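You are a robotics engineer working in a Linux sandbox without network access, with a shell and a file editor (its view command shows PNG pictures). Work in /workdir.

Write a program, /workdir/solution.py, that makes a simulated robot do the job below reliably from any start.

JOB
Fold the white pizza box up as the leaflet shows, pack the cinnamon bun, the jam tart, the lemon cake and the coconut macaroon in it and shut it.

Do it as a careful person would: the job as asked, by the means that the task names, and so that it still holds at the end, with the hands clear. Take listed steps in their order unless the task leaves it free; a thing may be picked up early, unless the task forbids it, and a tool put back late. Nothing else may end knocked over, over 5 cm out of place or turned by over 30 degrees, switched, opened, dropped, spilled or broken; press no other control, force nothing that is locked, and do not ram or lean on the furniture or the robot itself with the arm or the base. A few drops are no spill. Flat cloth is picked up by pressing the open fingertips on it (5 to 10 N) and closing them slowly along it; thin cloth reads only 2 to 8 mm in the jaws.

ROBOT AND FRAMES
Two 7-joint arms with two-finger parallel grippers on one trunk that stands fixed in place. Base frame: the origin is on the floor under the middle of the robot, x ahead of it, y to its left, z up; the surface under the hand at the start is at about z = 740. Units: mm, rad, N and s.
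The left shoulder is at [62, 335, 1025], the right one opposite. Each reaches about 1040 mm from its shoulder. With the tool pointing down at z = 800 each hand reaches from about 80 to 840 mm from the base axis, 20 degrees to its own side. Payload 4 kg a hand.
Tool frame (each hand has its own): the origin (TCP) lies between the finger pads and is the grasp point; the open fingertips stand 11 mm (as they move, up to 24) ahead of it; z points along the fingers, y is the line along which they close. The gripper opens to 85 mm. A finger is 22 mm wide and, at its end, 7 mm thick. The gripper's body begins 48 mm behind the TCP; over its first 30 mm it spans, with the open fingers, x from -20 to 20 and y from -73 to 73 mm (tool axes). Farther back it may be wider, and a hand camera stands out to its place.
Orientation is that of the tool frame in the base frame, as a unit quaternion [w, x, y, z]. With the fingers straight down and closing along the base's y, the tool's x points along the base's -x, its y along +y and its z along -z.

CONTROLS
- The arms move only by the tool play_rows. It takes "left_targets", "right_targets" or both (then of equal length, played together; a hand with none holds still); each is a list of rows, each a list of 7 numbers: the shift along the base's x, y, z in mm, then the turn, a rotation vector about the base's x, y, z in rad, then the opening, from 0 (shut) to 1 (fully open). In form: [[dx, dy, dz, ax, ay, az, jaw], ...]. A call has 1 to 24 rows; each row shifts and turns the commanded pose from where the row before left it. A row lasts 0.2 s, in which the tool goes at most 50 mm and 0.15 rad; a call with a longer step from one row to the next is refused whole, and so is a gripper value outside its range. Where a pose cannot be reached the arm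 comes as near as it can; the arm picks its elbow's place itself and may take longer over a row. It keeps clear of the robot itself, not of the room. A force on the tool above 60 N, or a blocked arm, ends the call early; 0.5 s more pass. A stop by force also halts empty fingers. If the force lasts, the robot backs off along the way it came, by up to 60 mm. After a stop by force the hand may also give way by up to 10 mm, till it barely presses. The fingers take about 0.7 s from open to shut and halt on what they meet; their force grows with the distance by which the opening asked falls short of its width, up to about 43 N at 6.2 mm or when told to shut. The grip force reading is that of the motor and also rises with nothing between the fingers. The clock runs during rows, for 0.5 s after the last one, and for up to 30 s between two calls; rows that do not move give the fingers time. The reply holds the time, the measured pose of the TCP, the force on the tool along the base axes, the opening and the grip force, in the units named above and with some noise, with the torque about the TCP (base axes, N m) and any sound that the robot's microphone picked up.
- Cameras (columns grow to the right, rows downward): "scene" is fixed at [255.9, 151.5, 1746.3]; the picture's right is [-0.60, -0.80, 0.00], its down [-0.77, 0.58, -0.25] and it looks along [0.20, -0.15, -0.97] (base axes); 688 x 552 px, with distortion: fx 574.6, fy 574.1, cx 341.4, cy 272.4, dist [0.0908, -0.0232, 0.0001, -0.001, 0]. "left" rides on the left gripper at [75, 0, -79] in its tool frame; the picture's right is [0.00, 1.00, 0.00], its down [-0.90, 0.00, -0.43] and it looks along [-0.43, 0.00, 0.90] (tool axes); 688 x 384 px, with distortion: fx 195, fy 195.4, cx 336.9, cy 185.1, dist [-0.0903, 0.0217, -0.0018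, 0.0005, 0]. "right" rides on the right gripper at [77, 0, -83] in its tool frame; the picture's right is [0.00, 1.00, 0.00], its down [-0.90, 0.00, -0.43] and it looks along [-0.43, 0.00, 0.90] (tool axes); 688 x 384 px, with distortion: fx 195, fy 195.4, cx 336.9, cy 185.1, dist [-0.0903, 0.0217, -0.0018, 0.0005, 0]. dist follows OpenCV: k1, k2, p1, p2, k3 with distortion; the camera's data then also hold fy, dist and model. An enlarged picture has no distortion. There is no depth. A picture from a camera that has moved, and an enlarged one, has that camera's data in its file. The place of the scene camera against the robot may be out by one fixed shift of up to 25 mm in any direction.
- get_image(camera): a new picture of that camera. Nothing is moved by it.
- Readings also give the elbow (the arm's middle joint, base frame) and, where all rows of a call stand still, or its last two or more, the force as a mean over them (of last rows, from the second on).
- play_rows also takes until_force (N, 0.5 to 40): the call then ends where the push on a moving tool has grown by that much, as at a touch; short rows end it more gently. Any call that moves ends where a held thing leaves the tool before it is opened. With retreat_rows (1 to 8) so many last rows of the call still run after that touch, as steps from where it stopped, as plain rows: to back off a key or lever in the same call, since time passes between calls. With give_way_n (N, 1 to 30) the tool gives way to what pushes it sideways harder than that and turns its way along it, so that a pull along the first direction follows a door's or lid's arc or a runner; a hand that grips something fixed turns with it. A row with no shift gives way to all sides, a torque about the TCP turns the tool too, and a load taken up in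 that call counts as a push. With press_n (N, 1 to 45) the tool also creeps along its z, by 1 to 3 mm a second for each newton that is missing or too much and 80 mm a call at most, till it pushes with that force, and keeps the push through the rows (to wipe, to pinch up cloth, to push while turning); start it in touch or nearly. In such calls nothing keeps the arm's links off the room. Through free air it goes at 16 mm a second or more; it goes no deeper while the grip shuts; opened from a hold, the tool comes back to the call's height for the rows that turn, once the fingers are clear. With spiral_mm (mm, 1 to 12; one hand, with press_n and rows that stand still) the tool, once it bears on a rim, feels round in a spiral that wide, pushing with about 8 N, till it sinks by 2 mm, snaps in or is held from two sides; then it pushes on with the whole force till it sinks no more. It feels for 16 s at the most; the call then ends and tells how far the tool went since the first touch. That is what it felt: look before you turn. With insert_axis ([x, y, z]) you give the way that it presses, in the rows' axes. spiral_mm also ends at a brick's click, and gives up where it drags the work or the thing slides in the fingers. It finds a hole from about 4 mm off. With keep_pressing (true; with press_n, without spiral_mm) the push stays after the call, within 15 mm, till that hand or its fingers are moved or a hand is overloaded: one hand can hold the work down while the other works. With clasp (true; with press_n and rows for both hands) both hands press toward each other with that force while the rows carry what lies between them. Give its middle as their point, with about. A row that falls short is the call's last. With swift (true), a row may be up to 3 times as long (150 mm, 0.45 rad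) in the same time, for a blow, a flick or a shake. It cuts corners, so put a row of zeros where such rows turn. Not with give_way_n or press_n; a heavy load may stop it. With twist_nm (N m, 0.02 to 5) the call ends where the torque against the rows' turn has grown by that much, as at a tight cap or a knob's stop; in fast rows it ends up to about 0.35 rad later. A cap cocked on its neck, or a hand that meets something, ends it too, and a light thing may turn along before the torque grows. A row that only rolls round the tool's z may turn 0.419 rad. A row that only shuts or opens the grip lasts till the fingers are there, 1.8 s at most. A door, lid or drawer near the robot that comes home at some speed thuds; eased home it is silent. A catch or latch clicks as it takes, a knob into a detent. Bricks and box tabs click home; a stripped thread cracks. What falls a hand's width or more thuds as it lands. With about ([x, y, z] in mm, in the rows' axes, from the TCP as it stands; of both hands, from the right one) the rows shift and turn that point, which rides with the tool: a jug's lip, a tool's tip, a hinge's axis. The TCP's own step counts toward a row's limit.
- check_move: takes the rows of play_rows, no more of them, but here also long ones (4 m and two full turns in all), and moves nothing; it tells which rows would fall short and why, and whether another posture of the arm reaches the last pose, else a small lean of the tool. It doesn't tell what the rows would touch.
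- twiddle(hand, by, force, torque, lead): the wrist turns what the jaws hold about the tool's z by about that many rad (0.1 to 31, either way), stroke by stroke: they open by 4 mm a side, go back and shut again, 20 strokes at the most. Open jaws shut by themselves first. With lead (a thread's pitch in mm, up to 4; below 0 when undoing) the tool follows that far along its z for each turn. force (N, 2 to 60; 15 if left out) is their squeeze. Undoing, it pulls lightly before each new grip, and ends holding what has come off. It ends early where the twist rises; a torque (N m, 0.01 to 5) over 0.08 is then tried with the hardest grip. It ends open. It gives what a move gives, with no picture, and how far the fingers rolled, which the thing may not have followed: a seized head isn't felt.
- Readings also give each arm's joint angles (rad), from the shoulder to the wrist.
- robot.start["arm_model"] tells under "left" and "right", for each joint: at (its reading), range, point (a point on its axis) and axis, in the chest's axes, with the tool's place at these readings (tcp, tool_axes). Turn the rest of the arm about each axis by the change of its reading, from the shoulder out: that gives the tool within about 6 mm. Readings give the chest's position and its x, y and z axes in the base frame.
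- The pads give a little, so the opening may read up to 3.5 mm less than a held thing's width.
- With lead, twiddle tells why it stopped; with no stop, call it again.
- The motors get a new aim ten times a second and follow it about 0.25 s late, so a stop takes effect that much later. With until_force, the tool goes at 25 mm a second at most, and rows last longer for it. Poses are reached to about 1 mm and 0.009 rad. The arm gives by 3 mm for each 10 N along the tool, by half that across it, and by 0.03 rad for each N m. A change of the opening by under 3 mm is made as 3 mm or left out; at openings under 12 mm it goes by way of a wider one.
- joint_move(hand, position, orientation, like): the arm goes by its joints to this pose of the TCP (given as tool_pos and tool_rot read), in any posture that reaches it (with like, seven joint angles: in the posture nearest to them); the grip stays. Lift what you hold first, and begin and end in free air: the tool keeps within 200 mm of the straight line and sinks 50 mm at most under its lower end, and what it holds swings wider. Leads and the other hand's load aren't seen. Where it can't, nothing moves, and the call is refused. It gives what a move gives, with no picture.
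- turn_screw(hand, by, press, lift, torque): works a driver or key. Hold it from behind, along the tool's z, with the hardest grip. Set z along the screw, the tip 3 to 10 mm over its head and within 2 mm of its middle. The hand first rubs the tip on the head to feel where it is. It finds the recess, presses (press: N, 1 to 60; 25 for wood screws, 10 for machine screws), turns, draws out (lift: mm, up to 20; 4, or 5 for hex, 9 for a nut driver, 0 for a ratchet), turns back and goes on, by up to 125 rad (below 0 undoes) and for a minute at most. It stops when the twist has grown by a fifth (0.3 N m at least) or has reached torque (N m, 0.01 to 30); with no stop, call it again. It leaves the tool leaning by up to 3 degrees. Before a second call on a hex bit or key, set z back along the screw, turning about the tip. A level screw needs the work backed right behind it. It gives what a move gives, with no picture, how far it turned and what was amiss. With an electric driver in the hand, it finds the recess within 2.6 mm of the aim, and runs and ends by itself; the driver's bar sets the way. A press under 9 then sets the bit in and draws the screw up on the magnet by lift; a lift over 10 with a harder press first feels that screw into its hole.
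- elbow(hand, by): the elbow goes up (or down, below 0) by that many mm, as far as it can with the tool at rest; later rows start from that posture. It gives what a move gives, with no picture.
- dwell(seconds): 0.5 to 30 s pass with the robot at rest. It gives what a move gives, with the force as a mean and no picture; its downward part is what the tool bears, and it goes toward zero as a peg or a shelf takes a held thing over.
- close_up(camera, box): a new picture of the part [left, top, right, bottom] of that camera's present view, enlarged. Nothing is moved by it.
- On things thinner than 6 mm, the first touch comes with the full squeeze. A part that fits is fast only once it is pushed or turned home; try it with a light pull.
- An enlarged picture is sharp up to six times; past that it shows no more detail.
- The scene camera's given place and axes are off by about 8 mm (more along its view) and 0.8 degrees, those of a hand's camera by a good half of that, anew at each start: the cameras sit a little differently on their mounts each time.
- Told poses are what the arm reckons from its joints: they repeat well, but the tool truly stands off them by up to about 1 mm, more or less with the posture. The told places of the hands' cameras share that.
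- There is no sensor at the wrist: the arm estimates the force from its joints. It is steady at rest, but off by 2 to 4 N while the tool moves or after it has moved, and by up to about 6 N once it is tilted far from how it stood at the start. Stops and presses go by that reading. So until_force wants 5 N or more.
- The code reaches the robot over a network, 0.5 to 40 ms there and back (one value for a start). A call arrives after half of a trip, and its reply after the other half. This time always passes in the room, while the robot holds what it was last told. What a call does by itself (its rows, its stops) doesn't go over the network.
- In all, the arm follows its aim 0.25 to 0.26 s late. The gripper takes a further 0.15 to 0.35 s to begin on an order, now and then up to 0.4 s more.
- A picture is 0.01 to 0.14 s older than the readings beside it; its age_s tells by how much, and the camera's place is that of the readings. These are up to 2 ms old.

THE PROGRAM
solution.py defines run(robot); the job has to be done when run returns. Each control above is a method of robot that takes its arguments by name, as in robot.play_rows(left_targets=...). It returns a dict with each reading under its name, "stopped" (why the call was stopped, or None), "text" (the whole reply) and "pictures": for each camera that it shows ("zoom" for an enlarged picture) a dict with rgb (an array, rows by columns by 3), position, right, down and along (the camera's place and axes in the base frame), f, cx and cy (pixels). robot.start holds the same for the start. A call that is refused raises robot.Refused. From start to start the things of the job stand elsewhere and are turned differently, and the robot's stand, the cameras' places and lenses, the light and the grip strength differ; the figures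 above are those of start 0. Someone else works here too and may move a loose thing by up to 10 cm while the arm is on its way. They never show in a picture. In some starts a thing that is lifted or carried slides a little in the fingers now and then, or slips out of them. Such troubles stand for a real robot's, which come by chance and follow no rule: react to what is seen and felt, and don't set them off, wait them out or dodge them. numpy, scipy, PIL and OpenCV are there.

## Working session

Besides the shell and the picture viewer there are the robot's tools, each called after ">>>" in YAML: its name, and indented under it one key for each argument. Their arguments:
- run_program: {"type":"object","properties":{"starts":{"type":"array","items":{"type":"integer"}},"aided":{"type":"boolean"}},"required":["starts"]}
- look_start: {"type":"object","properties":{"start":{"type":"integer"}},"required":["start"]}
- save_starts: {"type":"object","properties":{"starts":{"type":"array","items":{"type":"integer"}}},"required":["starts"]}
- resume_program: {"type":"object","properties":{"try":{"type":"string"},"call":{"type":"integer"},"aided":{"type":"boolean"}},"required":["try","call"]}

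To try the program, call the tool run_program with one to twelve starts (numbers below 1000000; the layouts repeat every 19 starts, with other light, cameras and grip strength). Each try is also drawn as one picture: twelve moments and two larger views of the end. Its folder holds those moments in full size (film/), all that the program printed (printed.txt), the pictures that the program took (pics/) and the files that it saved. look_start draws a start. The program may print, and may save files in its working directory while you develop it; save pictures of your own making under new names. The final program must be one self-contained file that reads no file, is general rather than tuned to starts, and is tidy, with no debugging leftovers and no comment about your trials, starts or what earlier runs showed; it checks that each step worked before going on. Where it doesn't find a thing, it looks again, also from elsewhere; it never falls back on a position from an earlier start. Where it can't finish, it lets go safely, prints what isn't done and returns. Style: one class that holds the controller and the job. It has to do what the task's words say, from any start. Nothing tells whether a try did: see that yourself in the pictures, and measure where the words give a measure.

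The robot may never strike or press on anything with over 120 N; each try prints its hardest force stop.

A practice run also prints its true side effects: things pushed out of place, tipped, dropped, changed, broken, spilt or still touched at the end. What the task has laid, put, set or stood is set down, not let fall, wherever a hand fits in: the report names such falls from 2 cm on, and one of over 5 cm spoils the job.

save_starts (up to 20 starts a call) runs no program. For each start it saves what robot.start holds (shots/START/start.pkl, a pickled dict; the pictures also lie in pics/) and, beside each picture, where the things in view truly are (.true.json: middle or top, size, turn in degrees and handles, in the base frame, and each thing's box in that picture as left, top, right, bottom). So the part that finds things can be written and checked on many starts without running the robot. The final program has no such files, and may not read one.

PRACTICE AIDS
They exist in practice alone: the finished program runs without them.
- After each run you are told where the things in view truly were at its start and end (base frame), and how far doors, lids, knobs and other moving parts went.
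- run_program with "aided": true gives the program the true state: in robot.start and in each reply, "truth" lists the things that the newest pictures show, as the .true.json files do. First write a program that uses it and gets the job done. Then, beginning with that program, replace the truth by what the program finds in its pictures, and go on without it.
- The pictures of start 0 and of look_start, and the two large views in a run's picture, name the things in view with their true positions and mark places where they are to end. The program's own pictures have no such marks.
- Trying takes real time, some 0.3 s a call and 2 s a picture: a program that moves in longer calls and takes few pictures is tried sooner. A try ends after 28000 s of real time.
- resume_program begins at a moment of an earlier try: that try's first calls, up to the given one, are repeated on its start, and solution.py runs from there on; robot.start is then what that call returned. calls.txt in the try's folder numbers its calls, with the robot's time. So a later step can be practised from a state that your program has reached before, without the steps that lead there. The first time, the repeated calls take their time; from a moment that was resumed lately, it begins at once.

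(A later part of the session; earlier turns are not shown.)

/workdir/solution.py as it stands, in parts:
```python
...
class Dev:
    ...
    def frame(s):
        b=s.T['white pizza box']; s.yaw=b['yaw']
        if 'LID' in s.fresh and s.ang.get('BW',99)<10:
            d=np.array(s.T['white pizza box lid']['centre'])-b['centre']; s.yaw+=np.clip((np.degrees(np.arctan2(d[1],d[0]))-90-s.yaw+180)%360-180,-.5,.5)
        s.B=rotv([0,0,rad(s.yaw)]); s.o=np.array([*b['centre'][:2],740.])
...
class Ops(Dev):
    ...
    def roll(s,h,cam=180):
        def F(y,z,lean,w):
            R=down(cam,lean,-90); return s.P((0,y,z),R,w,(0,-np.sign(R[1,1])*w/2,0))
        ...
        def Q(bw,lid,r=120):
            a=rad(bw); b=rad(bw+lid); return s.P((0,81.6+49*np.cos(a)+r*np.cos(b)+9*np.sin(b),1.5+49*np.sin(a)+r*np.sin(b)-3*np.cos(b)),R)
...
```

```bash
cd /workdir && mkdir -p src && cat > src/p0_head.py <<'EOF'
"""Fold a flat pizza box, pack four pastries in it and shut it.

Lengths are in mm, angles in degrees and forces in N. Most places are given in the box frame:
its origin is on the table under the middle of the box's floor, y points to the lid, z up and
x to the robot's side. It is left-handed where the lid lies to the robot's left.
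"""
import re
from collections import namedtuple

import cv2
import numpy as np
from scipy import ndimage
from scipy.spatial.transform import Rotation

TABLE = 740.0
CARD = 3.0
UP = np.array([0.0, 0.0, 1.0])
SHOULDER = {'left': np.array([62.0, 335.0, 1025.0]), 'right': np.array([62.0, -335.0, 1025.0])}
WRIST = 310.0
REACH = (265.0, 700.0)
NEAR, BACK, FAR, FRONT = 0, 90, 180, -90

Pose = namedtuple('Pose', 'place axes opening')
Panel = namedtuple('Panel', 'parent hinge way length outline')


def both_halves(half):
    return half + [(-x, y) for x, y in reversed(half)]


def blank():
    """The panels of the flat blank: each hangs on its parent and points from its hinge along way."""
    panels = {
        'floor': Panel(None, None, None, None, both_halves([(76.5, -81.7), (76.5, 81.6)])),
        'front': Panel('floor', (0, -81.7), FRONT, 49.1, both_halves([(78, -130.8), (78, -81.7)])),
        'top': Panel('front', (0, -130.8), FRONT, 6.6, both_halves([(73.7, -137.4), (73.7, -130.8)])),
        'inner': Panel('top', (0, -137.4), FRONT, 46.9, both_halves(
            [(25, -184.3), (26.5, -187.4), (57.5, -187.4), (59, -184.3), (70.8, -184.3), (73.5, -137.4)])),
        'back': Panel('floor', (0, 81.6), BACK, 49.0, both_halves([(76.5, 81.6), (76.5, 130.6)])),
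        'lid': Panel('back', (0, 130.6), BACK, 152.8, both_halves([(72.1, 130.6), (72.1, 283.4)])),
        'flap': Panel('lid', (0, 283.4), BACK, 41.6, both_halves([(67.3, 283.4), (55.7, 325)]))}
    for side, way in ((1, NEAR), (-1, FAR)):
        def mirrored(outline):
            return [(side * x, y) for x, y in outline][::side]
        panels['side', side] = Panel('floor', (side * 76.5, 0), way, 49.3, mirrored(
            [(76.5, -78.2), (125.8, -78.2), (125.8, 78.2), (76.5, 78.2)]))
        panels['front ear', side] = Panel(('side', side), (side * 102, -78.2), FRONT, 60.0, mirrored(
            [(80, -138.2), (113.7, -138.2), (123.7, -118.5), (123.7, -78.2), (80, -78.2)]))
        panels['back ear', side] = Panel(('side', side), (side * 102, 78.2), BACK, 56.1, mirrored(
            [(80, 78.2), (123.8, 78.2), (123.8, 114.9), (113.7, 134.3), (80, 134.3)]))
        panels['wing', side] = Panel('lid', (side * 72.1, 207), way, 41.5, mirrored(
            [(72.1, 137), (81, 138.5), (89, 144), (97, 152), (106, 166), (113.6, 182), (113.6, 261),
             (72.1, 277.3)]))
    return panels


PANELS = blank()


def unit(azimuth):
    return np.array([np.cos(np.radians(azimuth)), np.sin(np.radians(azimuth)), 0.0])


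def azimuth_of(vector):
    return np.degrees(np.arctan2(vector[1], vector[0]))


def wrapped(angle):
    return (angle + 180) % 360 - 180


def turn(vector):
    """The rotation matrix of a rotation vector in degrees."""
    return cv2.Rodrigues(np.radians(np.asarray(vector, float)))[0]


def down(camera, lean=0.0, toward=0.0):
    """Tool axes with the fingers down, the camera at one azimuth and the wrist leaned toward another."""
    return turn(lean * unit(toward + 90)) @ np.column_stack([unit(camera), unit(camera - 90), -UP])


def tip_length(opening):
    """How far the fingertips stand ahead of the TCP."""
    return np.sqrt(57.5 ** 2 - (opening / 2 - 5.7) ** 2) - 33.0


def slope(way, angle):
    """Direction and outer normal of a panel that pointed along way and is raised by angle."""
    c, s, _ = unit(angle)
    return unit(way) * c + UP * s, unit(way) * s - UP * c


def folded(angles):
    """For each panel the rotation and shift that take it from the flat blank to its folded place."""
    places = {'floor': (np.eye(3), np.zeros(3))}
    for name, panel in PANELS.items():
        if panel.parent:
            rotation, shift = places[panel.parent]
            own = turn(angles[name] * unit(panel.way - 90))
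            hinge = np.array([*panel.hinge, CARD / 2])
            places[name] = rotation @ own, shift + rotation @ (hinge - own @ hinge)
    return places


EOF
cat > src/p2_arm.py <<'EOF'
class BoxPacker:
    """The controller and the job."""

    def __init__(self, robot):
        self.robot = robot
        self.state = robot.start
        self.aim = {hand: self.measured(hand) for hand in SHOULDER}
        self.mount = {hand: np.zeros(6) for hand in SHOULDER}
        self.fore, self.aft = 'left', 'right'
        self.box = None
        self.angles = {name: 0.0 for name, panel in PANELS.items() if panel.parent}
        self.holder = None
        self.clicks = 0

    # ---------------------------------------------------------------- arms

    @property
    def origin(self):
        return np.array([*self.box[:2], TABLE])

    @property
    def axes(self):
        return turn(self.box[2] * UP) * [1 if self.fore == 'left' else -1, 1, 1]

    def call(self, control, **arguments):
        reply = getattr(self.robot, control)(**arguments)
        if 'left_tool_pos' in reply:
            self.state = reply
        self.clicks += sum(line.count('click') for line in reply['text'].split('\n') if 'heard' in line)
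        return reply

    def wait(self, seconds):
        self.call('dwell', seconds=seconds)

    def measured(self, hand):
        axes = Rotation.from_quat(np.roll(self.state[hand + '_tool_rot'], -1)).as_matrix()
        opening = float(np.clip(self.state[hand + '_opening'], 0, 85))
        return Pose(np.array(self.state[hand + '_tool_pos']), axes, opening)

    def tip(self, hand):
        """The point between the fingertips, in the box frame."""
        place, axes, opening = self.measured(hand)
        return self.axes.T @ (place + axes[:, 2] * tip_length(opening) - self.origin)

    def push(self, hand):
        """The force that the hand exerts, in box axes."""
        return -self.axes.T @ self.state[hand + '_force']

    def give(self, hand, place, push):
        """How far the springy arm has to be aimed past a place to exert a push there."""
        force = self.axes @ push
        out = unit(azimuth_of(place - SHOULDER[hand]))
        return force * [0.8, 0.8, 0.62] + 0.22 * (force[2] * out + (force @ out) * UP)

    def reachable(self, hand, point, axes):
        """The tool axes, twisted and leaned about the fingertips as far as the arm needs to get there."""
        heading = azimuth_of(point - SHOULDER[hand])
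        twist = wrapped(azimuth_of(axes[:, 0]) - heading)
        axes = turn((twist - np.clip(twist, -158, 158)) * axes[:, 2]) @ axes
        for _ in range(80):
            span = np.linalg.norm(point - axes[:, 2] * (WRIST + 20) - SHOULDER[hand])
            if REACH[0] <= span <= REACH[1]:
                break
            axes = turn(0.5 * np.sign(REACH[0] - span) * unit(heading + 90)) @ axes
        return axes

    def pose(self, hand, point, axes, opening=0.0, pad=(0, 0, 0), push=(0, 0, 0)):
        """The pose that puts the fingertips, or the spot pad beside them, on a point of the box frame."""
        point = self.origin + self.axes @ point
        axes = self.reachable(hand, point, self.axes @ axes)
        place = point - axes @ (pad + tip_length(opening) * UP) + self.give(hand, point, push)
        return Pose(place, axes * [1, np.sign(np.linalg.det(axes)), 1], opening)

    def rows(self, hand, poses, step, swing):
        """Rows that lead through the poses, each with the pose at which it ends."""
        rows, last = [], self.aim[hand]
        for pose in poses:
            shift = pose.place - last.place
            spin = Rotation.from_matrix(pose.axes @ last.axes.T).as_rotvec(degrees=True)
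            count = max(1, int(np.ceil(max(np.linalg.norm(shift) / step, np.linalg.norm(spin) / swing))))
            row = [*(shift / count).tolist(), *np.radians(spin / count).tolist(), float(pose.opening / 85)]
            for part in np.arange(1, count + 1) / count:
                rows.append((row, Pose(last.place + shift * part, turn(spin * part) @ last.axes, pose.opening)))
            last = pose
        return rows

    def play(self, paths, step=40.0, swing=8.0, **options):
        """Moves the hands along their paths together. Tells whether they went all the way."""
        rows = {hand: self.rows(hand, poses, step, swing) for hand, poses in paths.items()}
        count = max(map(len, rows.values()))
        for own in rows.values():
            row, pose = own[-1]
            own += [([0.0] * 6 + row[6:], pose)] * (count - len(own))
        for first in range(0, count, 24):
            part = {hand: own[first:first + 24] for hand, own in rows.items()}
            targets = {hand + '_targets': [row for row, _ in own] for hand, own in part.items()}
            reply = self.call('play_rows', **targets, **options)
            cut_short = reply['stopped'] or 'out of reach' in reply['text']
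            for hand, own in part.items():
                pose = own[-1][1]
                self.aim[hand] = self.measured(hand)._replace(opening=pose.opening) if cut_short else pose
            if 'left the tool' in str(reply['stopped']) and not self.carrying:
                done = first + int(re.search(r'row (\d+)', reply['text']).group(1))
                rest = {hand: [pose for _, pose in own[done:]] for hand, own in rows.items()}
                return done >= count or self.play(rest, 1.2 * step, swing + 0.1, **options)
            if cut_short:
                return False
        return True

    carrying = False

    def move(self, hand, *poses, **options):
        return self.play({hand: poses}, **options)

    def grip(self, hand, opening):
        self.move(hand, *[self.aim[hand]._replace(opening=opening)] * 3)

    def risen(self, hand, height):
        """The present pose with the fingertips at least so high over the table."""
        place, axes, opening = self.aim[hand]
        return Pose(np.array([*place[:2], max(place[2], TABLE + tip_length(0) + height)]), axes, opening)

    def swing_to(self, hand, pose):
        """Goes to a pose by the joints, into the posture with the elbow up and the wrist unwound."""
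        sign = 1 if hand == 'right' else -1
        heading = azimuth_of(pose.place - SHOULDER[hand])
        twist = wrapped(azimuth_of(pose.axes[:, 0]) - heading)
        like = [sign * np.radians(heading), 0.6, 0.0, 1.4, 0.0, 1.1, sign * np.radians(twist)]
        self.call('joint_move', hand=hand, position=pose.place.tolist(), like=[float(q) for q in like],
                  orientation=np.roll(Rotation.from_matrix(pose.axes).as_quat(), 1).tolist())
        self.aim[hand] = pose._replace(opening=self.aim[hand].opening)

    def trim(self, pushes):
        """Corrects the hands' aims so that they exert the given pushes."""
        paths = {}
        for hand, push in pushes.items():
            place = self.measured(hand).place
            lead = self.aim[hand].place + self.give(hand, place, push - self.push(hand)) - place
            paths[hand] = [self.aim[hand]._replace(place=place + lead * min(1, 32 / np.linalg.norm(lead)))]
        self.play(paths, step=5)

EOF
cat > dev/aid.py <<'EOF'

# ================= dev aid
import pickle, time, traceback
np.set_printoptions(precision=1,suppress=True,linewidth=200)
TN={'front':'front wall','top':'wall top','inner':'inner wall','back':'back wall','lid':'lid','flap':'lid flap'}
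SH={'front':'FW','top':'WT','inner':'IW','back':'BW','lid':'LID','flap':'FL'}
for sd,w in((1,'right'),(-1,'left')):
    for k,n,h in(('side','side','S'),('front ear','front ear','FE'),('back ear','back ear','BE'),('wing','lid wing','W')):
        TN[k,sd]=w+' '+n; SH[k,sd]='nf'[sd<0]+h
class Aid(BoxPacker):
    def __init__(s,robot):
        s.n=0; s.T={}; s.f=open('log.txt','w'); s.t0=time.time(); s.pre={}; s.k=0
        if 'left_tool_pos' not in robot.start: robot.start.update(robot.dwell(seconds=.5))
        super().__init__(robot); s.note(robot.start)
    def note(s,r):
        s.fresh=set()
        for t in r.get('truth',[]): s.T[t['name']]=t; s.fresh.add(t['name'])
    def call(s,name,**k):
        s.n+=1
        try: r=super().call(name,**k)
        except Exception as e: s.say('   !! refused',name,str(e)[:200]); raise
        s.note(r)
        ex=[l for l in r['text'].split('\n') if not l.startswith(('left_','right_','chest','time_s','stops so far')) and 'of its own' not in l and 'joints allow' not in l and l!='taken']
        if ex: s.say('   !',s.n,name,[f.name for f in traceback.extract_stack()[-6:-1] if f.name not in('play','move','wrap')],str(ex)[:260])
        return r
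    def say(s,*a): print(*a,file=s.f,flush=True)
    def tname(s,k): return 'white pizza box '+TN[k if s.fore=='left' or isinstance(k,str) else (k[0],-k[1])]
    def tang(s,fresh=False): return {k:s.T[s.tname(k)]['now'] for k in TN if s.tname(k) in (s.fresh if fresh else s.T)}
    def tbox(s):
        b=s.T['white pizza box']; A={**s.angles,**s.tang()}; F=folded(A); m=1 if s.fore=='left' else -1
        P=[(0,0)];Q=[b['centre'][:2]]
        for k in s.tang(True):
            R,t=F[k]; pn=PANELS[k]
            if k in('front','back',('side',1),('side',-1),'lid','flap','top','inner') and (pn.parent=='floor' or pn.parent in s.tang(True)):
                P.append((R@[*pn.hinge,1.5]+t)[:2]*[m,1]); Q.append(s.T[s.tname(k)]['pivot'][:2])
        P=np.array(P)@[1,1j];Q=np.array(Q)@[1,1j]
        z=((Q-Q.mean())*np.conj(P-P.mean())).sum()+3300*np.exp(1j*np.radians(b['yaw'])); z/=abs(z); c=Q.mean()-z*P.mean()
        return np.array([c.real,c.imag,np.degrees(np.angle(z))%360])
    def log(s,m,hs=None):
        o=f"{s.n} {m} "
        for h in (SHOULDER if hs is None else hs):
            o+=f"{h[0]}{s.tip(h)} P{s.push(h).round().astype(int)}"+(f" w{s.state[h+'_opening']:.1f}/{s.state[h+'_finger_force']:.1f} " if s.state[h+'_opening']>.2 else ' ')
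        if 'white pizza box' in s.T:
            b=s.tbox(); A=s.tang(True); d=s.axes.T@[*(b-s.box)[:2],0]; tl=s.T['white pizza box']['tilt']
            o+=f"box({d[0]:.1f},{d[1]:.1f},{wrapped(b[2]-s.box[2]):.1f}{f' tilt{tl}' if tl else ''}) "
            ch={k:v for k,v in A.items() if abs(v-s.pre.get(k,0))>1.4}; s.pre.update(ch)
            o+=' '.join(f'{SH[k]}{v:.0f}' for k,v in ch.items())
        s.say(o)
    def record(s,hand,tag=''):
        pic=s.call('get_image',camera=hand)['pictures'][hand]; s.k+=1
        d={k:v for k,v in pic.items() if k!='rgb'}; d['png']=cv2.imencode('.png',pic['rgb'])[1]
        d.update(hand=hand,tag=tag,n=s.n,fore=s.fore,tools={h:tuple(s.measured(h)) for h in SHOULDER},elbow={h:s.state[h+'_elbow'] for h in SHOULDER},box=None if s.box is None else s.box.copy(),angles=dict(s.angles),mount={h:v.copy() for h,v in s.mount.items()})
        if 'white pizza box' in s.T: d.update(tbox=s.tbox(),tang=s.tang(),fresh=list(s.tang(True)),T={k:v for k,v in s.T.items() if not k.startswith('white pizza box ')})
        pickle.dump(d,open(f'r_{s.n:03d}_{hand[0]}.pkl','wb'))
        return pic
EOF
cat > dev/e1.py <<'EOF'
def run(robot):
    s=Aid(robot); t0=time.time()
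    H={'left':1,'right':-1}
    for h,k in H.items(): s.swing_to(h,Pose(np.array([430.,280*k,1010]),down(0),0))
    s.play({h:[s.aim[h]._replace(opening=0)]*3 for h in H})
    for h in H: s.record(h,'survey')
    s.play({h:[s.aim[h]._replace(axes=down(90*k))] for h,k in H.items()})
    for h in H: s.record(h,'survey')
    if abs(s.T['white pizza box']['yaw'])<90: s.fore,s.aft='right','left'
    s.box=s.tbox()
    V={s.aft:[((0,260,170),135),((30,120,120),180),((0,30,150),90)],s.fore:[((0,-200,170),-135),((30,-70,120),170),((0,-10,150),-90)]}
    s.play({h:[s.pose(h,v[0][0],down(v[0][1]))] for h,v in V.items()})
    for h,v in V.items():
        for p,c in v:
            s.move(h,s.pose(h,p,down(c))); s.record(h,'cal'); s.log('cal',[h])
        s.move(h,s.pose(h,v[0][0],down(v[0][1])))
    s.say('real',t0,time.time()-t0,s.state['time_s'])
EOF
cat src/p0_head.py src/p2_arm.py dev/aid.py dev/e1.py > solution.py; python3 -c "import solution"
```

```text
(no output)
```

>>> run_program:
  starts: [3,4,7,8,16,17,18,15]
  aided: true

```text
start 3: the program ran to its end; ended at 40 s after 23 calls; force stops 0; side effects: none; picture: runs/033_start3/film.png
truly, at the start (base frame, mm): white pizza box middle [499.0, -278.0, 741.0], turned 177.0 degrees; cinnamon bun middle [423.0, 219.0, 759.0], turned -113.0 degrees; white pizza box inside top [499.0, -279.0, 743.0], turned 177.0 degrees; jam tart middle [391.0, 142.0, 759.0], turned -33.0 degrees; lemon cake middle [501.0, 186.0, 760.0], turned 47.0 degrees; coconut macaroon middle [468.0, 109.0, 761.0], turned 127.0 degrees; white pizza box front wall middle [505.0, -172.0, 742.0], turned to 0.0 degrees (shut 90.0, open 0.0); white pizza box wall top middle [506.0, -144.0, 742.0], turned to -0.0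 degrees (shut 90.0, open 0.0); white pizza box inner wall middle [508.0, -116.0, 742.0], turned to -0.0 degrees (shut 90.0, open 0.0); white pizza box left front ear middle [606.0, -176.0, 741.0], turned to -0.0 degrees (shut 90.0, open 0.0); pizza box leaflet middle [730.0, -207.0, 873.0], turned -94.0 degrees; white pizza box right front ear middle [404.0, -165.0, 742.0], turned to 0.0 degrees (shut 90.0, open 0.0); white pizza box left side middle [600.0, -283.0, 741.0], turned to -0.0 degrees (shut 90.0, open 0.0); white pizza box right side middle [398.0, -272.0, 741.0], turned to 0.0 degrees (shut 90.0, open 0.0); small cake board middle [446.0, 164.0, 744.0], turned 67.0 degrees; white pizza box back wall middle [493.0, -384.0, 742.0], turned to 0.3 degrees (shut 90.0, open 0.0)
truly, at the end (base frame, mm): white pizza box middle [499.0, -278.0, 741.0], turned 177.0 degrees; cinnamon bun middle [423.0, 219.0, 759.0], turned -113.0 degrees; white pizza box inside top [499.0, -279.0, 743.0], turned 177.0 degrees; jam tart middle [391.0, 142.0, 759.0], turned -33.0 degrees; lemon cake middle [501.0, 186.0, 760.0], turned 47.0 degrees; coconut macaroon middle [468.0, 109.0, 761.0], turned 127.0 degrees; white pizza box lid flap middle [482.0, -581.0, 743.0], turned to -0.0 degrees (shut 90.0, open 0.0); white pizza box inner wall middle [508.0, -116.0, 742.0], turned to -0.0 degrees (shut 90.0, open 0.0); white pizza box lid middle [487.0, -485.0, 742.0], turned to 0.3 degrees (shut 90.0, open 0.0); white pizza box wall top middle [506.0, -144.0, 742.0], turned to -0.0 degrees (shut 90.0, open 0.0); white pizza box front wall middle [505.0, -172.0, 742.0], turned to 0.0 degrees (shut 90.0, open 0.0); white pizza box right lid wing middle [396.0, -483.0, 742.0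], turned to -0.0 degrees (shut 90.0, open 0.0); white pizza box left lid wing middle [578.0, -493.0, 742.0], turned to 0.0 degrees (shut 90.0, open 0.0); white pizza box left front ear middle [606.0, -176.0, 741.0], turned to -0.0 degrees (shut 90.0, open 0.0); white pizza box right front ear middle [404.0, -165.0, 742.0], turned to 0.0 degrees (shut 90.0, open 0.0); white pizza box back wall middle [493.0, -384.0, 742.0], turned to 0.3 degrees (shut 90.0, open 0.0)
truly, parts that move: white pizza box front wall turns from 90 (shut) to 0 (open) degrees: 0 at the start, 0 to 0 on the way, 0 at the end; white pizza box wall top turns from 90 (shut) to 0 (open) degrees: -0 at the start, -0 to -0 on the way, -0 at the end; white pizza box inner wall turns from 90 (shut) to 0 (open) degrees: -0 at the start, -0 to -0 on the way, -0 at the end; white pizza box left front ear turns from 90 (shut) to 0 (open) degrees: -0 at the start, -0 to -0 on the way, -0 at the end; white pizza box right front ear turns from 90 (shut) to 0 (open) degrees: 0 at the start, 0 to 0 on the way, 0 at the end; white pizza box left side turns from 90 (shut) to 0 (open) degrees: -0 at the start, -0 to -0 on the way, -0 at the end; white pizza box right side turns from 90 (shut) to 0 (open) degrees: 0 at the start, 0 to 0 on the way, 0 at the end; white pizza box back wall turns from 90 (shut) to 0 (open) degrees: 0.3 at the start, 0.3 to 0.3 on the way, 0.3 at the end

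start 4: the program ran to its end; ended at 41 s after 23 calls; force stops 0; side effects: none; picture: runs/033_start4/film.png
truly, at the start (base frame, mm): white pizza box middle [498.0, -174.0, 741.0], turned -167.0 degrees; cinnamon bun middle [625.0, 137.0, 759.0], turned 125.0 degrees; white pizza box inside top [499.0, -176.0, 743.0], turned -167.0 degrees; jam tart middle [577.0, 206.0, 759.0], turned -155.0 degrees; lemon cake middle [557.0, 89.0, 760.0], turned -75.0 degrees; coconut macaroon middle [508.0, 157.0, 761.0], turned 5.0 degrees; white pizza box back wall middle [522.0, -278.0, 741.0], turned to -0.0 degrees (shut 90.0, open 0.0); white pizza box right back ear middle [423.0, -299.0, 741.0], turned to 0.0 degrees (shut 90.0, open 0.0); white pizza box right side middle [400.0, -196.0, 741.0], turned to -0.0 degrees (shut 90.0, open 0.0); white pizza box left back ear middle [620.0, -255.0, 741.0], turned to 0.0 degrees (shut 90.0, open 0.0); white pizza box lid middle [544.0, -376.0, 741.0], turned to 0.0 degrees (shut 90.0, open 0.0); white pizza box right lid wing middle [456.0, -399.0, 741.0], turned to 0.0 degrees (shut 90.0, open 0.0); small cake board middle [567.0, 147.0, 744.0], turned -55.0 degrees; white pizza box left side middle [597.0, -152.0, 741.0], turned to -0.0 degrees (shut 90.0, open 0.0); white pizza box front wall middle [475.0, -70.0, 741.0], turned to -0.0 degrees (shut 90.0, open 0.0); white pizza box left lid wing middle [634.0, -359.0, 741.0], turned to 0.0 degrees (shut 90.0, open 0.0)
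truly, at the end (base frame, mm): white pizza box middle [498.0, -174.0, 741.0], turned -167.0 degrees; cinnamon bun middle [625.0, 137.0, 759.0], turned 125.0 degrees; white pizza box inside top [499.0, -176.0, 743.0], turned -167.0 degrees; jam tart middle [577.0, 206.0, 759.0], turned -155.0 degrees; lemon cake middle [557.0, 89.0, 760.0], turned -75.0 degrees; coconut macaroon middle [508.0, 157.0, 761.0], turned 5.0 degrees; white pizza box inner wall middle [463.0, -16.0, 741.0], turned to 0.0 degrees (shut 90.0, open 0.0); white pizza box lid flap middle [565.0, -470.0, 741.0], turned to 0.0 degrees (shut 90.0, open 0.0); white pizza box lid middle [544.0, -376.0, 741.0], turned to 0.0 degrees (shut 90.0, open 0.0); white pizza box wall top middle [469.0, -43.0, 741.0], turned to -0.0 degrees (shut 90.0, open 0.0); white pizza box front wall middle [475.0, -70.0, 741.0], turned to -0.0 degrees (shut 90.0, open 0.0); white pizza box left lid wing middle [634.0, -359.0, 741.0], turned to 0.0 degrees (shut 90.0, open 0.0); white pizza box right lid wing middle [456.0, -399.0, 741.0], turned to 0.0 degrees (shut 90.0, open 0.0); white pizza box right front ear middle [376.0, -91.0, 741.0], turned to -0.0 degrees (shut 90.0, open 0.0); white pizza box left front ear middle [573.0, -47.0, 741.0], turned to -0.0 degrees (shut 90.0, open 0.0); white pizza box back wall middle [522.0, -278.0, 741.0], turned to -0.0 degrees (shut 90.0, open 0.0)
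truly, parts that move: white pizza box back wall turns from 90 (shut) to 0 (open) degrees: -0 at the start, -0 to -0 on the way, -0 at the end; white pizza box right back ear turns from 90 (shut) to 0 (open) degrees: 0 at the start, 0 to 0 on the way, 0 at the end; white pizza box right side turns from 90 (shut) to 0 (open) degrees: -0 at the start, -0 to -0 on the way, -0 at the end; white pizza box left back ear turns from 90 (shut) to 0 (open) degrees: 0 at the start, 0 to 0 on the way, 0 at the end; white pizza box lid turns from 90 (shut) to 0 (open) degrees: 0 at the start, 0 to 0 on the way, 0 at the end; white pizza box right lid wing turns from 90 (shut) to 0 (open) degrees: 0 at the start, 0 to 0 on the way, 0 at the end; white pizza box left side turns from 90 (shut) to 0 (open) degrees: -0 at the start, -0 to -0 on the way, -0 at the end; white pizza box front wall turns from 90 (shut) to 0 (open) degrees: -0 at the start, -0 to -0 on the way, -0 at the end

start 7: the program ran to its end; ended at 43 s after 23 calls; force stops 0; side effects: none; picture: runs/033_start7/film.png
truly, at the start (base frame, mm): white pizza box middle [369.0, -206.0, 741.0], turned -146.0 degrees; cinnamon bun middle [333.0, 201.0, 759.0], turned -98.0 degrees; white pizza box inside top [370.0, -208.0, 743.0], turned -146.0 degrees; jam tart middle [321.0, 118.0, 759.0], turned -18.0 degrees; lemon cake middle [416.0, 189.0, 760.0], turned 62.0 degrees; coconut macaroon middle [404.0, 106.0, 761.0], turned 142.0 degrees; small cake board middle [369.0, 153.0, 744.0], turned 82.0 degrees; white pizza box left back ear middle [511.0, -238.0, 741.0], turned to 0.0 degrees (shut 90.0, open 0.0); white pizza box back wall middle [428.0, -295.0, 741.0], turned to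 -0.0 degrees (shut 90.0, open 0.0); white pizza box left side middle [453.0, -150.0, 741.0], turned to -0.0 degrees (shut 90.0, open 0.0); pizza box leaflet middle [729.0, -183.0, 873.0], turned -93.0 degrees; white pizza box left lid wing middle [561.0, -331.0, 741.0], turned to 0.0 degrees (shut 90.0, open 0.0); white pizza box lid middle [484.0, -379.0, 741.0], turned to 0.0 degrees (shut 90.0, open 0.0); white pizza box right back ear middle [343.0, -350.0, 741.0], turned to 0.0 degrees (shut 90.0, open 0.0); white pizza box left front ear middle [393.0, -61.0, 741.0], turned to -0.0 degrees (shut 90.0, open 0.0); white pizza box right side middle [284.0, -262.0, 741.0], turned to -0.0 degrees (shut 90.0, open 0.0)
truly, at the end (base frame, mm): white pizza box middle [369.0, -206.0, 741.0], turned -146.0 degrees; cinnamon bun middle [333.0, 201.0, 759.0], turned -98.0 degrees; white pizza box inside top [370.0, -208.0, 743.0], turned -146.0 degrees; jam tart middle [321.0, 118.0, 759.0], turned -18.0 degrees; lemon cake middle [416.0, 189.0, 760.0], turned 62.0 degrees; coconut macaroon middle [404.0, 106.0, 761.0], turned 142.0 degrees; white pizza box inner wall middle [279.0, -72.0, 741.0], turned to 0.0 degrees (shut 90.0, open 0.0); white pizza box lid flap middle [537.0, -459.0, 741.0], turned to 0.0 degrees (shut 90.0, open 0.0); white pizza box lid middle [484.0, -379.0, 741.0], turned to 0.0 degrees (shut 90.0, open 0.0); white pizza box wall top middle [294.0, -95.0, 741.0], turned to -0.0 degrees (shut 90.0, open 0.0); white pizza box front wall middle [310.0, -118.0, 741.0], turned to -0.0 degrees (shut 90.0, open 0.0); white pizza box left lid wing middle [561.0, -331.0, 741.0], turned to 0.0 degrees (shut 90.0, open 0.0); white pizza box right lid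 wing middle [410.0, -432.0, 741.0], turned to 0.0 degrees (shut 90.0, open 0.0); white pizza box right front ear middle [225.0, -173.0, 741.0], turned to -0.0 degrees (shut 90.0, open 0.0); white pizza box left front ear middle [393.0, -61.0, 741.0], turned to -0.0 degrees (shut 90.0, open 0.0); white pizza box back wall middle [428.0, -295.0, 741.0], turned to -0.0 degrees (shut 90.0, open 0.0)
truly, parts that move: white pizza box left back ear turns from 90 (shut) to 0 (open) degrees: 0 at the start, 0 to 0 on the way, 0 at the end; white pizza box back wall turns from 90 (shut) to 0 (open) degrees: -0 at the start, -0 to -0 on the way, -0 at the end; white pizza box left side turns from 90 (shut) to 0 (open) degrees: -0 at the start, -0 to -0 on the way, -0 at the end; white pizza box left lid wing turns from 90 (shut) to 0 (open) degrees: 0 at the start, 0 to 0 on the way, 0 at the end; white pizza box lid turns from 90 (shut) to 0 (open) degrees: 0 at the start, 0 to 0 on the way, 0 at the end; white pizza box right back ear turns from 90 (shut) to 0 (open) degrees: 0 at the start, 0 to 0 on the way, 0 at the end; white pizza box left front ear turns from 90 (shut) to 0 (open) degrees: -0 at the start, -0 to -0 on the way, -0 at the end; white pizza box right side turns from 90 (shut) to 0 (open) degrees: -0 at the start, -0 to -0 on the way, -0 at the end

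start 8: the program ran to its end; ended at 39 s after 23 calls; force stops 0; side effects: none; picture: runs/033_start8/film.png
truly, at the start (base frame, mm): white pizza box middle [619.0, -272.0, 741.0], turned 158.0 degrees; cinnamon bun middle [530.0, 26.0, 759.0], turned 48.0 degrees; white pizza box inside top [619.0, -274.0, 743.0], turned 158.0 degrees; jam tart middle [587.0, 88.0, 759.0], turned 128.0 degrees; lemon cake middle [468.0, 82.0, 760.0], turned -152.0 degrees; coconut macaroon middle [524.0, 144.0, 761.0], turned -72.0 degrees; white pizza box right back ear middle [487.0, -333.0, 741.0], turned to 0.0 degrees (shut 90.0, open 0.0); white pizza box back wall middle [580.0, -371.0, 741.0], turned to -0.0 degrees (shut 90.0, open 0.0); white pizza box right lid wing middle [457.0, -434.0, 741.0], turned to 0.0 degrees (shut 90.0, open 0.0); white pizza box lid middle [543.0, -465.0, 741.0], turned to 0.0 degrees (shut 90.0, open 0.0); white pizza box right side middle [525.0, -235.0, 741.0], turned to -0.0 degrees (shut 90.0, open 0.0); white pizza box left back ear middle [674.0, -408.0, 741.0], turned to 0.0 degrees (shut 90.0, open 0.0); white pizza box left lid wing middle [626.0, -501.0, 741.0], turned to 0.0 degrees (shut 90.0, open 0.0); white pizza box lid flap middle [508.0, -554.0, 741.0], turned to 0.0 degrees (shut 90.0, open 0.0); small cake board middle [527.0, 85.0, 744.0], turned -132.0 degrees; white pizza box left side middle [714.0, -309.0, 741.0], turned to -0.0 degrees (shut 90.0, open 0.0)
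truly, at the end (base frame, mm): white pizza box middle [619.0, -272.0, 741.0], turned 158.0 degrees; cinnamon bun middle [530.0, 26.0, 759.0], turned 48.0 degrees; white pizza box inside top [619.0, -274.0, 743.0], turned 158.0 degrees; lemon cake middle [468.0, 82.0, 760.0], turned -152.0 degrees; coconut macaroon middle [524.0, 144.0, 761.0], turned -72.0 degrees; white pizza box inner wall middle [679.0, -122.0, 741.0], turned to 0.0 degrees (shut 90.0, open 0.0); white pizza box lid flap middle [508.0, -554.0, 741.0], turned to 0.0 degrees (shut 90.0, open 0.0); white pizza box lid middle [543.0, -465.0, 741.0], turned to 0.0 degrees (shut 90.0, open 0.0); white pizza box wall top middle [669.0, -147.0, 741.0], turned to -0.0 degrees (shut 90.0, open 0.0); white pizza box front wall middle [659.0, -173.0, 741.0], turned to -0.0 degrees (shut 90.0, open 0.0); white pizza box right lid wing middle [457.0, -434.0, 741.0], turned to 0.0 degrees (shut 90.0, open 0.0); white pizza box left lid wing middle [626.0, -501.0, 741.0], turned to 0.0 degrees (shut 90.0, open 0.0); white pizza box right front ear middle [565.0, -135.0, 741.0], turned to -0.0 degrees (shut 90.0, open 0.0); white pizza box left front ear middle [753.0, -209.0, 741.0], turned to -0.0 degrees (shut 90.0, open 0.0); white pizza box back wall middle [580.0, -371.0, 741.0], turned to -0.0 degrees (shut 90.0, open 0.0); white pizza box right back ear middle [487.0, -333.0, 741.0], turned to 0.0 degrees (shut 90.0, open 0.0)
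truly, parts that move: white pizza box right back ear turns from 90 (shut) to 0 (open) degrees: 0 at the start, 0 to 0 on the way, 0 at the end; white pizza box back wall turns from 90 (shut) to 0 (open) degrees: -0 at the start, -0 to -0 on the way, -0 at the end; white pizza box right lid wing turns from 90 (shut) to 0 (open) degrees: 0 at the start, 0 to 0 on the way, 0 at the end; white pizza box lid turns from 90 (shut) to 0 (open) degrees: 0 at the start, 0 to 0 on the way, 0 at the end; white pizza box right side turns from 90 (shut) to 0 (open) degrees: -0 at the start, -0 to -0 on the way, -0 at the end; white pizza box left back ear turns from 90 (shut) to 0 (open) degrees: 0 at the start, 0 to 0 on the way, 0 at the end; white pizza box left lid wing turns from 90 (shut) to 0 (open) degrees: 0 at the start, 0 to 0 on the way, 0 at the end; white pizza box lid flap turns from 90 (shut) to 0 (open) degrees: 0 at the start, 0 to 0 on the way, 0 at the end

start 16: the program ran to its end; ended at 41 s after 23 calls; force stops 0; side effects: none; picture: runs/033_start16/film.png
truly, at the start (base frame, mm): white pizza box middle [328.0, -187.0, 741.0], turned -154.0 degrees; cinnamon bun middle [423.0, 121.0, 759.0], turned 115.0 degrees; white pizza box inside top [328.0, -188.0, 743.0], turned -154.0 degrees; jam tart middle [387.0, 197.0, 759.0], turned -165.0 degrees; lemon cake middle [347.0, 85.0, 760.0], turned -85.0 degrees; coconut macaroon middle [311.0, 161.0, 761.0], turned -5.0 degrees; white pizza box left lid wing middle [501.0, -337.0, 741.0], turned to 0.0 degrees (shut 90.0, open 0.0); white pizza box lid middle [418.0, -373.0, 741.0], turned to 0.0 degrees (shut 90.0, open 0.0); white pizza box left back ear middle [465.0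, -238.0, 741.0], turned to 0.0 degrees (shut 90.0, open 0.0); white pizza box lid flap middle [460.0, -460.0, 741.0], turned to 0.0 degrees (shut 90.0, open 0.0); white pizza box back wall middle [374.0, -282.0, 741.0], turned to -0.0 degrees (shut 90.0, open 0.0); white pizza box right lid wing middle [337.0, -416.0, 741.0], turned to 0.0 degrees (shut 90.0, open 0.0); white pizza box left side middle [419.0, -143.0, 741.0], turned to -0.0 degrees (shut 90.0, open 0.0); white pizza box right back ear middle [283.0, -326.0, 741.0], turned to 0.0 degrees (shut 90.0, open 0.0); small cake board middle [367.0, 141.0, 744.0], turned -65.0 degrees; small red t-shirt middle [673.0, -551.0, 772.0], its own corners (two of the hem, then the upper outer ends) [[594.0, -555.0, 741.0], [666.0, -547.0, 741.0], [722.0, -649.0, 741.0], [618.0, -474.0, 741.0]], the middle of its top edge [757.0, -573.0, 745.0], 20% lying open
truly, at the end (base frame, mm): white pizza box middle [328.0, -187.0, 741.0], turned -154.0 degrees; cinnamon bun middle [423.0, 121.0, 759.0], turned 115.0 degrees; white pizza box inside top [328.0, -188.0, 743.0], turned -154.0 degrees; jam tart middle [387.0, 197.0, 759.0], turned -165.0 degrees; lemon cake middle [347.0, 85.0, 760.0], turned -85.0 degrees; coconut macaroon middle [311.0, 161.0, 761.0], turned -5.0 degrees; white pizza box inner wall middle [257.0, -41.0, 741.0], turned to 0.0 degrees (shut 90.0, open 0.0); white pizza box lid flap middle [460.0, -460.0, 741.0], turned to 0.0 degrees (shut 90.0, open 0.0); white pizza box lid middle [418.0, -373.0, 741.0], turned to 0.0 degrees (shut 90.0, open 0.0); white pizza box wall top middle [269.0, -66.0, 741.0], turned to -0.0 degrees (shut 90.0, open 0.0); white pizza box front wall middle [281.0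, -91.0, 741.0], turned to -0.0 degrees (shut 90.0, open 0.0); white pizza box left lid wing middle [501.0, -337.0, 741.0], turned to 0.0 degrees (shut 90.0, open 0.0); white pizza box right lid wing middle [337.0, -416.0, 741.0], turned to 0.0 degrees (shut 90.0, open 0.0); white pizza box right front ear middle [190.0, -134.0, 741.0], turned to -0.0 degrees (shut 90.0, open 0.0); white pizza box left front ear middle [372.0, -46.0, 741.0], turned to -0.0 degrees (shut 90.0, open 0.0); white pizza box back wall middle [374.0, -282.0, 741.0], turned to -0.0 degrees (shut 90.0, open 0.0)
truly, parts that move: white pizza box left lid wing turns from 90 (shut) to 0 (open) degrees: 0 at the start, 0 to 0 on the way, 0 at the end; white pizza box lid turns from 90 (shut) to 0 (open) degrees: 0 at the start, 0 to 0 on the way, 0 at the end; white pizza box left back ear turns from 90 (shut) to 0 (open) degrees: 0 at the start, 0 to 0 on the way, 0 at the end; white pizza box lid flap turns from 90 (shut) to 0 (open) degrees: 0 at the start, 0 to 0 on the way, 0 at the end; white pizza box back wall turns from 90 (shut) to 0 (open) degrees: -0 at the start, -0 to -0 on the way, -0 at the end; white pizza box right lid wing turns from 90 (shut) to 0 (open) degrees: 0 at the start, 0 to 0 on the way, 0 at the end; white pizza box left side turns from 90 (shut) to 0 (open) degrees: -0 at the start, -0 to -0 on the way, -0 at the end; white pizza box right back ear turns from 90 (shut) to 0 (open) degrees: 0 at the start, 0 to 0 on the way, 0 at the end

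start 17: the program ran to its end; ended at 39 s after 23 calls; force stops 0; side effects: none; picture: runs/033_start17/film.png
truly, at the start (base frame, mm): white pizza box middle [426.0, -72.0, 741.0], turned 155.0 degrees; cinnamon bun middle [354.0, 301.0, 759.0], turned -57.0 degrees; white pizza box inside top [425.0, -74.0, 743.0], turned 155.0 degrees; jam tart middle [399.0, 231.0, 759.0], turned 23.0 degrees; lemon cake middle [425.0, 347.0, 760.0], turned 103.0 degrees; coconut macaroon middle [470.0, 276.0, 761.0], turned -177.0 degrees; white pizza box left side middle [518.0, -114.0, 741.0], turned to -0.0 degrees (shut 90.0, open 0.0); white pizza box front wall middle [471.0, 25.0, 741.0], turned to -0.0 degrees (shut 90.0, open 0.0); white pizza box back wall middle [382.0, -169.0, 741.0], turned to -0.0 degrees (shut 90.0, open 0.0); white pizza box left front ear middle [563.0, -17.0, 741.0], turned to -0.0 degrees (shut 90.0, open 0.0); white pizza box right side middle [334.0, -30.0, 741.0], turned to -0.0 degrees (shut 90.0, open 0.0); white pizza box wall top middle [482.0, 50.0, 741.0], turned to -0.0 degrees (shut 90.0, open 0.0); white pizza box left back ear middle [474.0, -210.0, 741.0], turned to 0.0 degrees (shut 90.0, open 0.0); white pizza box inner wall middle [494.0, 75.0, 741.0], turned to 0.0 degrees (shut 90.0, open 0.0); white pizza box right front ear middle [379.0, 68.0, 741.0], turned to -0.0 degrees (shut 90.0, open 0.0); white pizza box right back ear middle [290.0, -126.0, 741.0], turned to 0.0 degrees (shut 90.0, open 0.0)
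truly, at the end (base frame, mm): white pizza box middle [426.0, -72.0, 741.0], turned 155.0 degrees; cinnamon bun middle [354.0, 301.0, 759.0], turned -57.0 degrees; white pizza box inside top [425.0, -74.0, 743.0], turned 155.0 degrees; jam tart middle [399.0, 231.0, 759.0], turned 23.0 degrees; lemon cake middle [425.0, 347.0, 760.0], turned 103.0 degrees; coconut macaroon middle [470.0, 276.0, 761.0], turned -177.0 degrees; white pizza box inner wall middle [494.0, 75.0, 741.0], turned to 0.0 degrees (shut 90.0, open 0.0); white pizza box lid flap middle [299.0, -348.0, 741.0], turned to 0.0 degrees (shut 90.0, open 0.0); white pizza box lid middle [340.0, -260.0, 741.0], turned to 0.0 degrees (shut 90.0, open 0.0); white pizza box wall top middle [482.0, 50.0, 741.0], turned to -0.0 degrees (shut 90.0, open 0.0); white pizza box front wall middle [471.0, 25.0, 741.0], turned to -0.0 degrees (shut 90.0, open 0.0); white pizza box left lid wing middle [421.0, -301.0, 741.0], turned to 0.0 degrees (shut 90.0, open 0.0); white pizza box right lid wing middle [256.0, -225.0, 741.0], turned to 0.0 degrees (shut 90.0, open 0.0); white pizza box left front ear middle [563.0, -17.0, 741.0], turned to -0.0 degrees (shut 90.0, open 0.0); white pizza box right front ear middle [379.0, 68.0, 741.0], turned to -0.0 degrees (shut 90.0, open 0.0); white pizza box back wall middle [382.0, -169.0, 741.0], turned to -0.0 degrees (shut 90.0, open 0.0)
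truly, parts that move: white pizza box left side turns from 90 (shut) to 0 (open) degrees: -0 at the start, -0 to -0 on the way, -0 at the end; white pizza box front wall turns from 90 (shut) to 0 (open) degrees: -0 at the start, -0 to -0 on the way, -0 at the end; white pizza box back wall turns from 90 (shut) to 0 (open) degrees: -0 at the start, -0 to -0 on the way, -0 at the end; white pizza box left front ear turns from 90 (shut) to 0 (open) degrees: -0 at the start, -0 to -0 on the way, -0 at the end; white pizza box right side turns from 90 (shut) to 0 (open) degrees: -0 at the start, -0 to -0 on the way, -0 at the end; white pizza box wall top turns from 90 (shut) to 0 (open) degrees: -0 at the start, -0 to -0 on the way, -0 at the end; white pizza box left back ear turns from 90 (shut) to 0 (open) degrees: 0 at the start, 0 to 0 on the way, 0 at the end; white pizza box inner wall turns from 90 (shut) to 0 (open) degrees: 0 at the start, 0 to 0 on the way, 0 at the end

start 18: the program ran to its end; ended at 41 s after 23 calls; force stops 0; side effects: none; picture: runs/033_start18/film.png
truly, at the start (base frame, mm): white pizza box middle [382.0, -202.0, 741.0], turned 11.0 degrees; cinnamon bun middle [509.0, 250.0, 759.0], turned 133.0 degrees; white pizza box inside top [382.0, -201.0, 743.0], turned 11.0 degrees; jam tart middle [452.0, 312.0, 759.0], turned -147.0 degrees; lemon cake middle [448.0, 193.0, 760.0], turned -67.0 degrees; coconut macaroon middle [390.0, 254.0, 761.0], turned 13.0 degrees; small cake board middle [450.0, 252.0, 744.0], turned -47.0 degrees; white pizza box right back ear middle [461.0, -79.0, 741.0], turned to 0.0 degrees (shut 90.0, open 0.0); white pizza box back wall middle [362.0, -98.0, 741.0], turned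 to -0.0 degrees (shut 90.0, open 0.0); white pizza box right lid wing middle [431.0, 22.0, 741.0], turned to 0.0 degrees (shut 90.0, open 0.0); white pizza box right side middle [481.0, -183.0, 741.0], turned to -0.0 degrees (shut 90.0, open 0.0); white pizza box lid middle [342.0, 1.0, 741.0], turned to 0.0 degrees (shut 90.0, open 0.0); white pizza box left back ear middle [263.0, -118.0, 741.0], turned to 0.0 degrees (shut 90.0, open 0.0); white pizza box left lid wing middle [252.0, -13.0, 741.0], turned to 0.0 degrees (shut 90.0, open 0.0); white pizza box lid flap middle [323.0, 96.0, 741.0], turned to 0.0 degrees (shut 90.0, open 0.0); pizza box leaflet middle [757.0, -156.0, 873.0], turned -78.0 degrees
truly, at the end (base frame, mm): white pizza box middle [382.0, -202.0, 741.0], turned 11.0 degrees; cinnamon bun middle [509.0, 250.0, 759.0], turned 133.0 degrees; white pizza box inside top [382.0, -201.0, 743.0], turned 11.0 degrees; jam tart middle [452.0, 312.0, 759.0], turned -147.0 degrees; lemon cake middle [448.0, 193.0, 760.0], turned -67.0 degrees; coconut macaroon middle [390.0, 254.0, 761.0], turned 13.0 degrees; white pizza box inner wall middle [413.0, -361.0, 741.0], turned to 0.0 degrees (shut 90.0, open 0.0); white pizza box lid flap middle [323.0, 96.0, 741.0], turned to 0.0 degrees (shut 90.0, open 0.0); white pizza box lid middle [342.0, 1.0, 741.0], turned to 0.0 degrees (shut 90.0, open 0.0); white pizza box wall top middle [408.0, -334.0, 741.0], turned to -0.0 degrees (shut 90.0, open 0.0); white pizza box front wall middle [403.0, -307.0, 741.0], turned to -0.0 degrees (shut 90.0, open 0.0); white pizza box left lid wing middle [252.0, -13.0, 741.0], turned to 0.0 degrees (shut 90.0, open 0.0); white pizza box right lid wing middle [431.0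, 22.0, 741.0], turned to 0.0 degrees (shut 90.0, open 0.0); white pizza box right front ear middle [502.0, -288.0, 741.0], turned to -0.0 degrees (shut 90.0, open 0.0); white pizza box left front ear middle [304.0, -327.0, 741.0], turned to -0.0 degrees (shut 90.0, open 0.0); white pizza box back wall middle [362.0, -98.0, 741.0], turned to -0.0 degrees (shut 90.0, open 0.0)
truly, parts that move: white pizza box right back ear turns from 90 (shut) to 0 (open) degrees: 0 at the start, 0 to 0 on the way, 0 at the end; white pizza box back wall turns from 90 (shut) to 0 (open) degrees: -0 at the start, -0 to -0 on the way, -0 at the end; white pizza box right lid wing turns from 90 (shut) to 0 (open) degrees: 0 at the start, 0 to 0 on the way, 0 at the end; white pizza box right side turns from 90 (shut) to 0 (open) degrees: -0 at the start, -0 to -0 on the way, -0 at the end; white pizza box lid turns from 90 (shut) to 0 (open) degrees: 0 at the start, 0 to 0 on the way, 0 at the end; white pizza box left back ear turns from 90 (shut) to 0 (open) degrees: 0 at the start, 0 to 0 on the way, 0 at the end; white pizza box left lid wing turns from 90 (shut) to 0 (open) degrees: 0 at the start, 0 to 0 on the way, 0 at the end; white pizza box lid flap turns from 90 (shut) to 0 (open) degrees: 0 at the start, 0 to 0 on the way, 0 at the end

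start 15: the program ran to its end; ended at 40 s after 23 calls; force stops 0; side effects: none; picture: runs/033_start15/film.png
truly, at the start (base frame, mm): white pizza box middle [619.0, -294.0, 742.0], turned -160.0 degrees; cinnamon bun middle [533.0, -11.0, 759.0], turned 90.0 degrees; white pizza box inside top [619.0, -295.0, 743.0], turned -160.0 degrees; jam tart middle [533.0, 73.0, 759.0], turned 170.0 degrees; lemon cake middle [449.0, -11.0, 760.0], turned -110.0 degrees; coconut macaroon middle [449.0, 73.0, 761.0], turned -30.0 degrees; small cake board middle [491.0, 31.0, 744.0], turned -90.0 degrees; white pizza box right side middle [523.0, -328.0, 742.0], turned to 0.0 degrees (shut 90.0, open 0.0); white pizza box right back ear middle [559.0, -427.0, 742.0], turned to 0.0 degrees (shut 90.0, open 0.0); white pizza box right front ear middle [487.0, -227.0, 742.0], turned to -0.0 degrees (shut 90.0, open 0.0); white pizza box back wall middle [655.0, -394.0, 742.0], turned to 0.2 degrees (shut 90.0, open 0.0); white pizza box right lid wing middle [604.0, -523.0, 743.0], turned to -0.0 degrees (shut 90.0, open 0.0); white pizza box inner wall middle [564.0, -142.0, 742.0], turned to 0.0 degrees (shut 90.0, open 0.0); white pizza box front wall middle [583.0, -194.0, 742.0], turned to -0.0 degrees (shut 90.0, open 0.0); white pizza box wall top middle [573.0, -168.0, 742.0], turned to 0.0 degrees (shut 90.0, open 0.0); white pizza box lid middle [689.0, -489.0, 743.0], turned to 0.5 degrees (shut 90.0, open 0.0)
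truly, at the end (base frame, mm): white pizza box middle [619.0, -294.0, 742.0], turned -160.0 degrees; cinnamon bun middle [533.0, -11.0, 759.0], turned 90.0 degrees; white pizza box inside top [619.0, -295.0, 743.0], turned -160.0 degrees; jam tart middle [533.0, 73.0, 759.0], turned 170.0 degrees; lemon cake middle [449.0, -11.0, 760.0], turned -110.0 degrees; coconut macaroon middle [449.0, 73.0, 761.0], turned -30.0 degrees; white pizza box lid flap middle [722.0, -579.0, 744.0], turned to 0.0 degrees (shut 90.0, open 0.0); white pizza box inner wall middle [564.0, -142.0, 742.0], turned to 0.0 degrees (shut 90.0, open 0.0); white pizza box lid middle [689.0, -489.0, 743.0], turned to 0.5 degrees (shut 90.0, open 0.0); white pizza box wall top middle [573.0, -168.0, 742.0], turned to 0.0 degrees (shut 90.0, open 0.0); white pizza box front wall middle [583.0, -194.0, 742.0], turned to -0.0 degrees (shut 90.0, open 0.0); white pizza box right lid wing middle [604.0, -523.0, 743.0], turned to -0.0 degrees (shut 90.0, open 0.0); white pizza box left lid wing middle [775.0, -461.0, 743.0], turned to -0.0 degrees (shut 90.0, open 0.0); small red t-shirt middle [823.0, -651.0, 772.0], its own corners (two of the hem, then the upper outer ends) [[744.0, -655.0, 741.0], [816.0, -647.0, 741.0], [872.0, -749.0, 741.0], [768.0, -573.0, 741.0]], the middle of its top edge [907.0, -673.0, 745.0], 20% lying open; white pizza box left front ear middle [677.0, -158.0, 742.0], turned to -0.0 degrees (shut 90.0, open 0.0); white pizza box right front ear middle [487.0, -227.0, 742.0], turned to -0.0 degrees (shut 90.0, open 0.0)
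truly, parts that move: white pizza box right side turns from 90 (shut) to 0 (open) degrees: 0 at the start, 0 to 0 on the way, 0 at the end; white pizza box right back ear turns from 90 (shut) to 0 (open) degrees: 0 at the start, 0 to 0 on the way, 0 at the end; white pizza box right front ear turns from 90 (shut) to 0 (open) degrees: -0 at the start, -0 to -0 on the way, -0 at the end; white pizza box back wall turns from 90 (shut) to 0 (open) degrees: 0.2 at the start, 0.2 to 0.2 on the way, 0.2 at the end; white pizza box right lid wing turns from 90 (shut) to 0 (open) degrees: -0 at the start, -0 to -0 on the way, -0 at the end; white pizza box inner wall turns from 90 (shut) to 0 (open) degrees: 0 at the start, 0 to 0 on the way, 0 at the end; white pizza box front wall turns from 90 (shut) to 0 (open) degrees: -0 at the start, -0 to -0 on the way, -0 at the end; white pizza box wall top turns from 90 (shut) to 0 (open) degrees: 0 at the start, 0 to 0 on the way, 0 at the end
```

```bash
cd /workdir; for d in $(ls -d runs/* | tail -8); do echo $d; grep -v ' cal ' $d/log.txt; done
```

```text
runs/033_start15
real 1798938605.096992 39.82041621208191 40.3
runs/033_start16
real 1798938604.9458964 37.126505613327026 40.6
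runs/033_start17
real 1798938605.125531 33.92896866798401 38.7
runs/033_start18
real 1798938620.0469286 37.99415826797485 41.4
runs/033_start3
real 1798938621.4704473 36.328742265701294 40.0
runs/033_start4
real 1798938620.3700929 37.47540879249573 40.5
runs/033_start7
real 1798938604.9179306 37.687581300735474 43.0
runs/033_start8
real 1798938620.6178558 33.92823767662048 39.1
```

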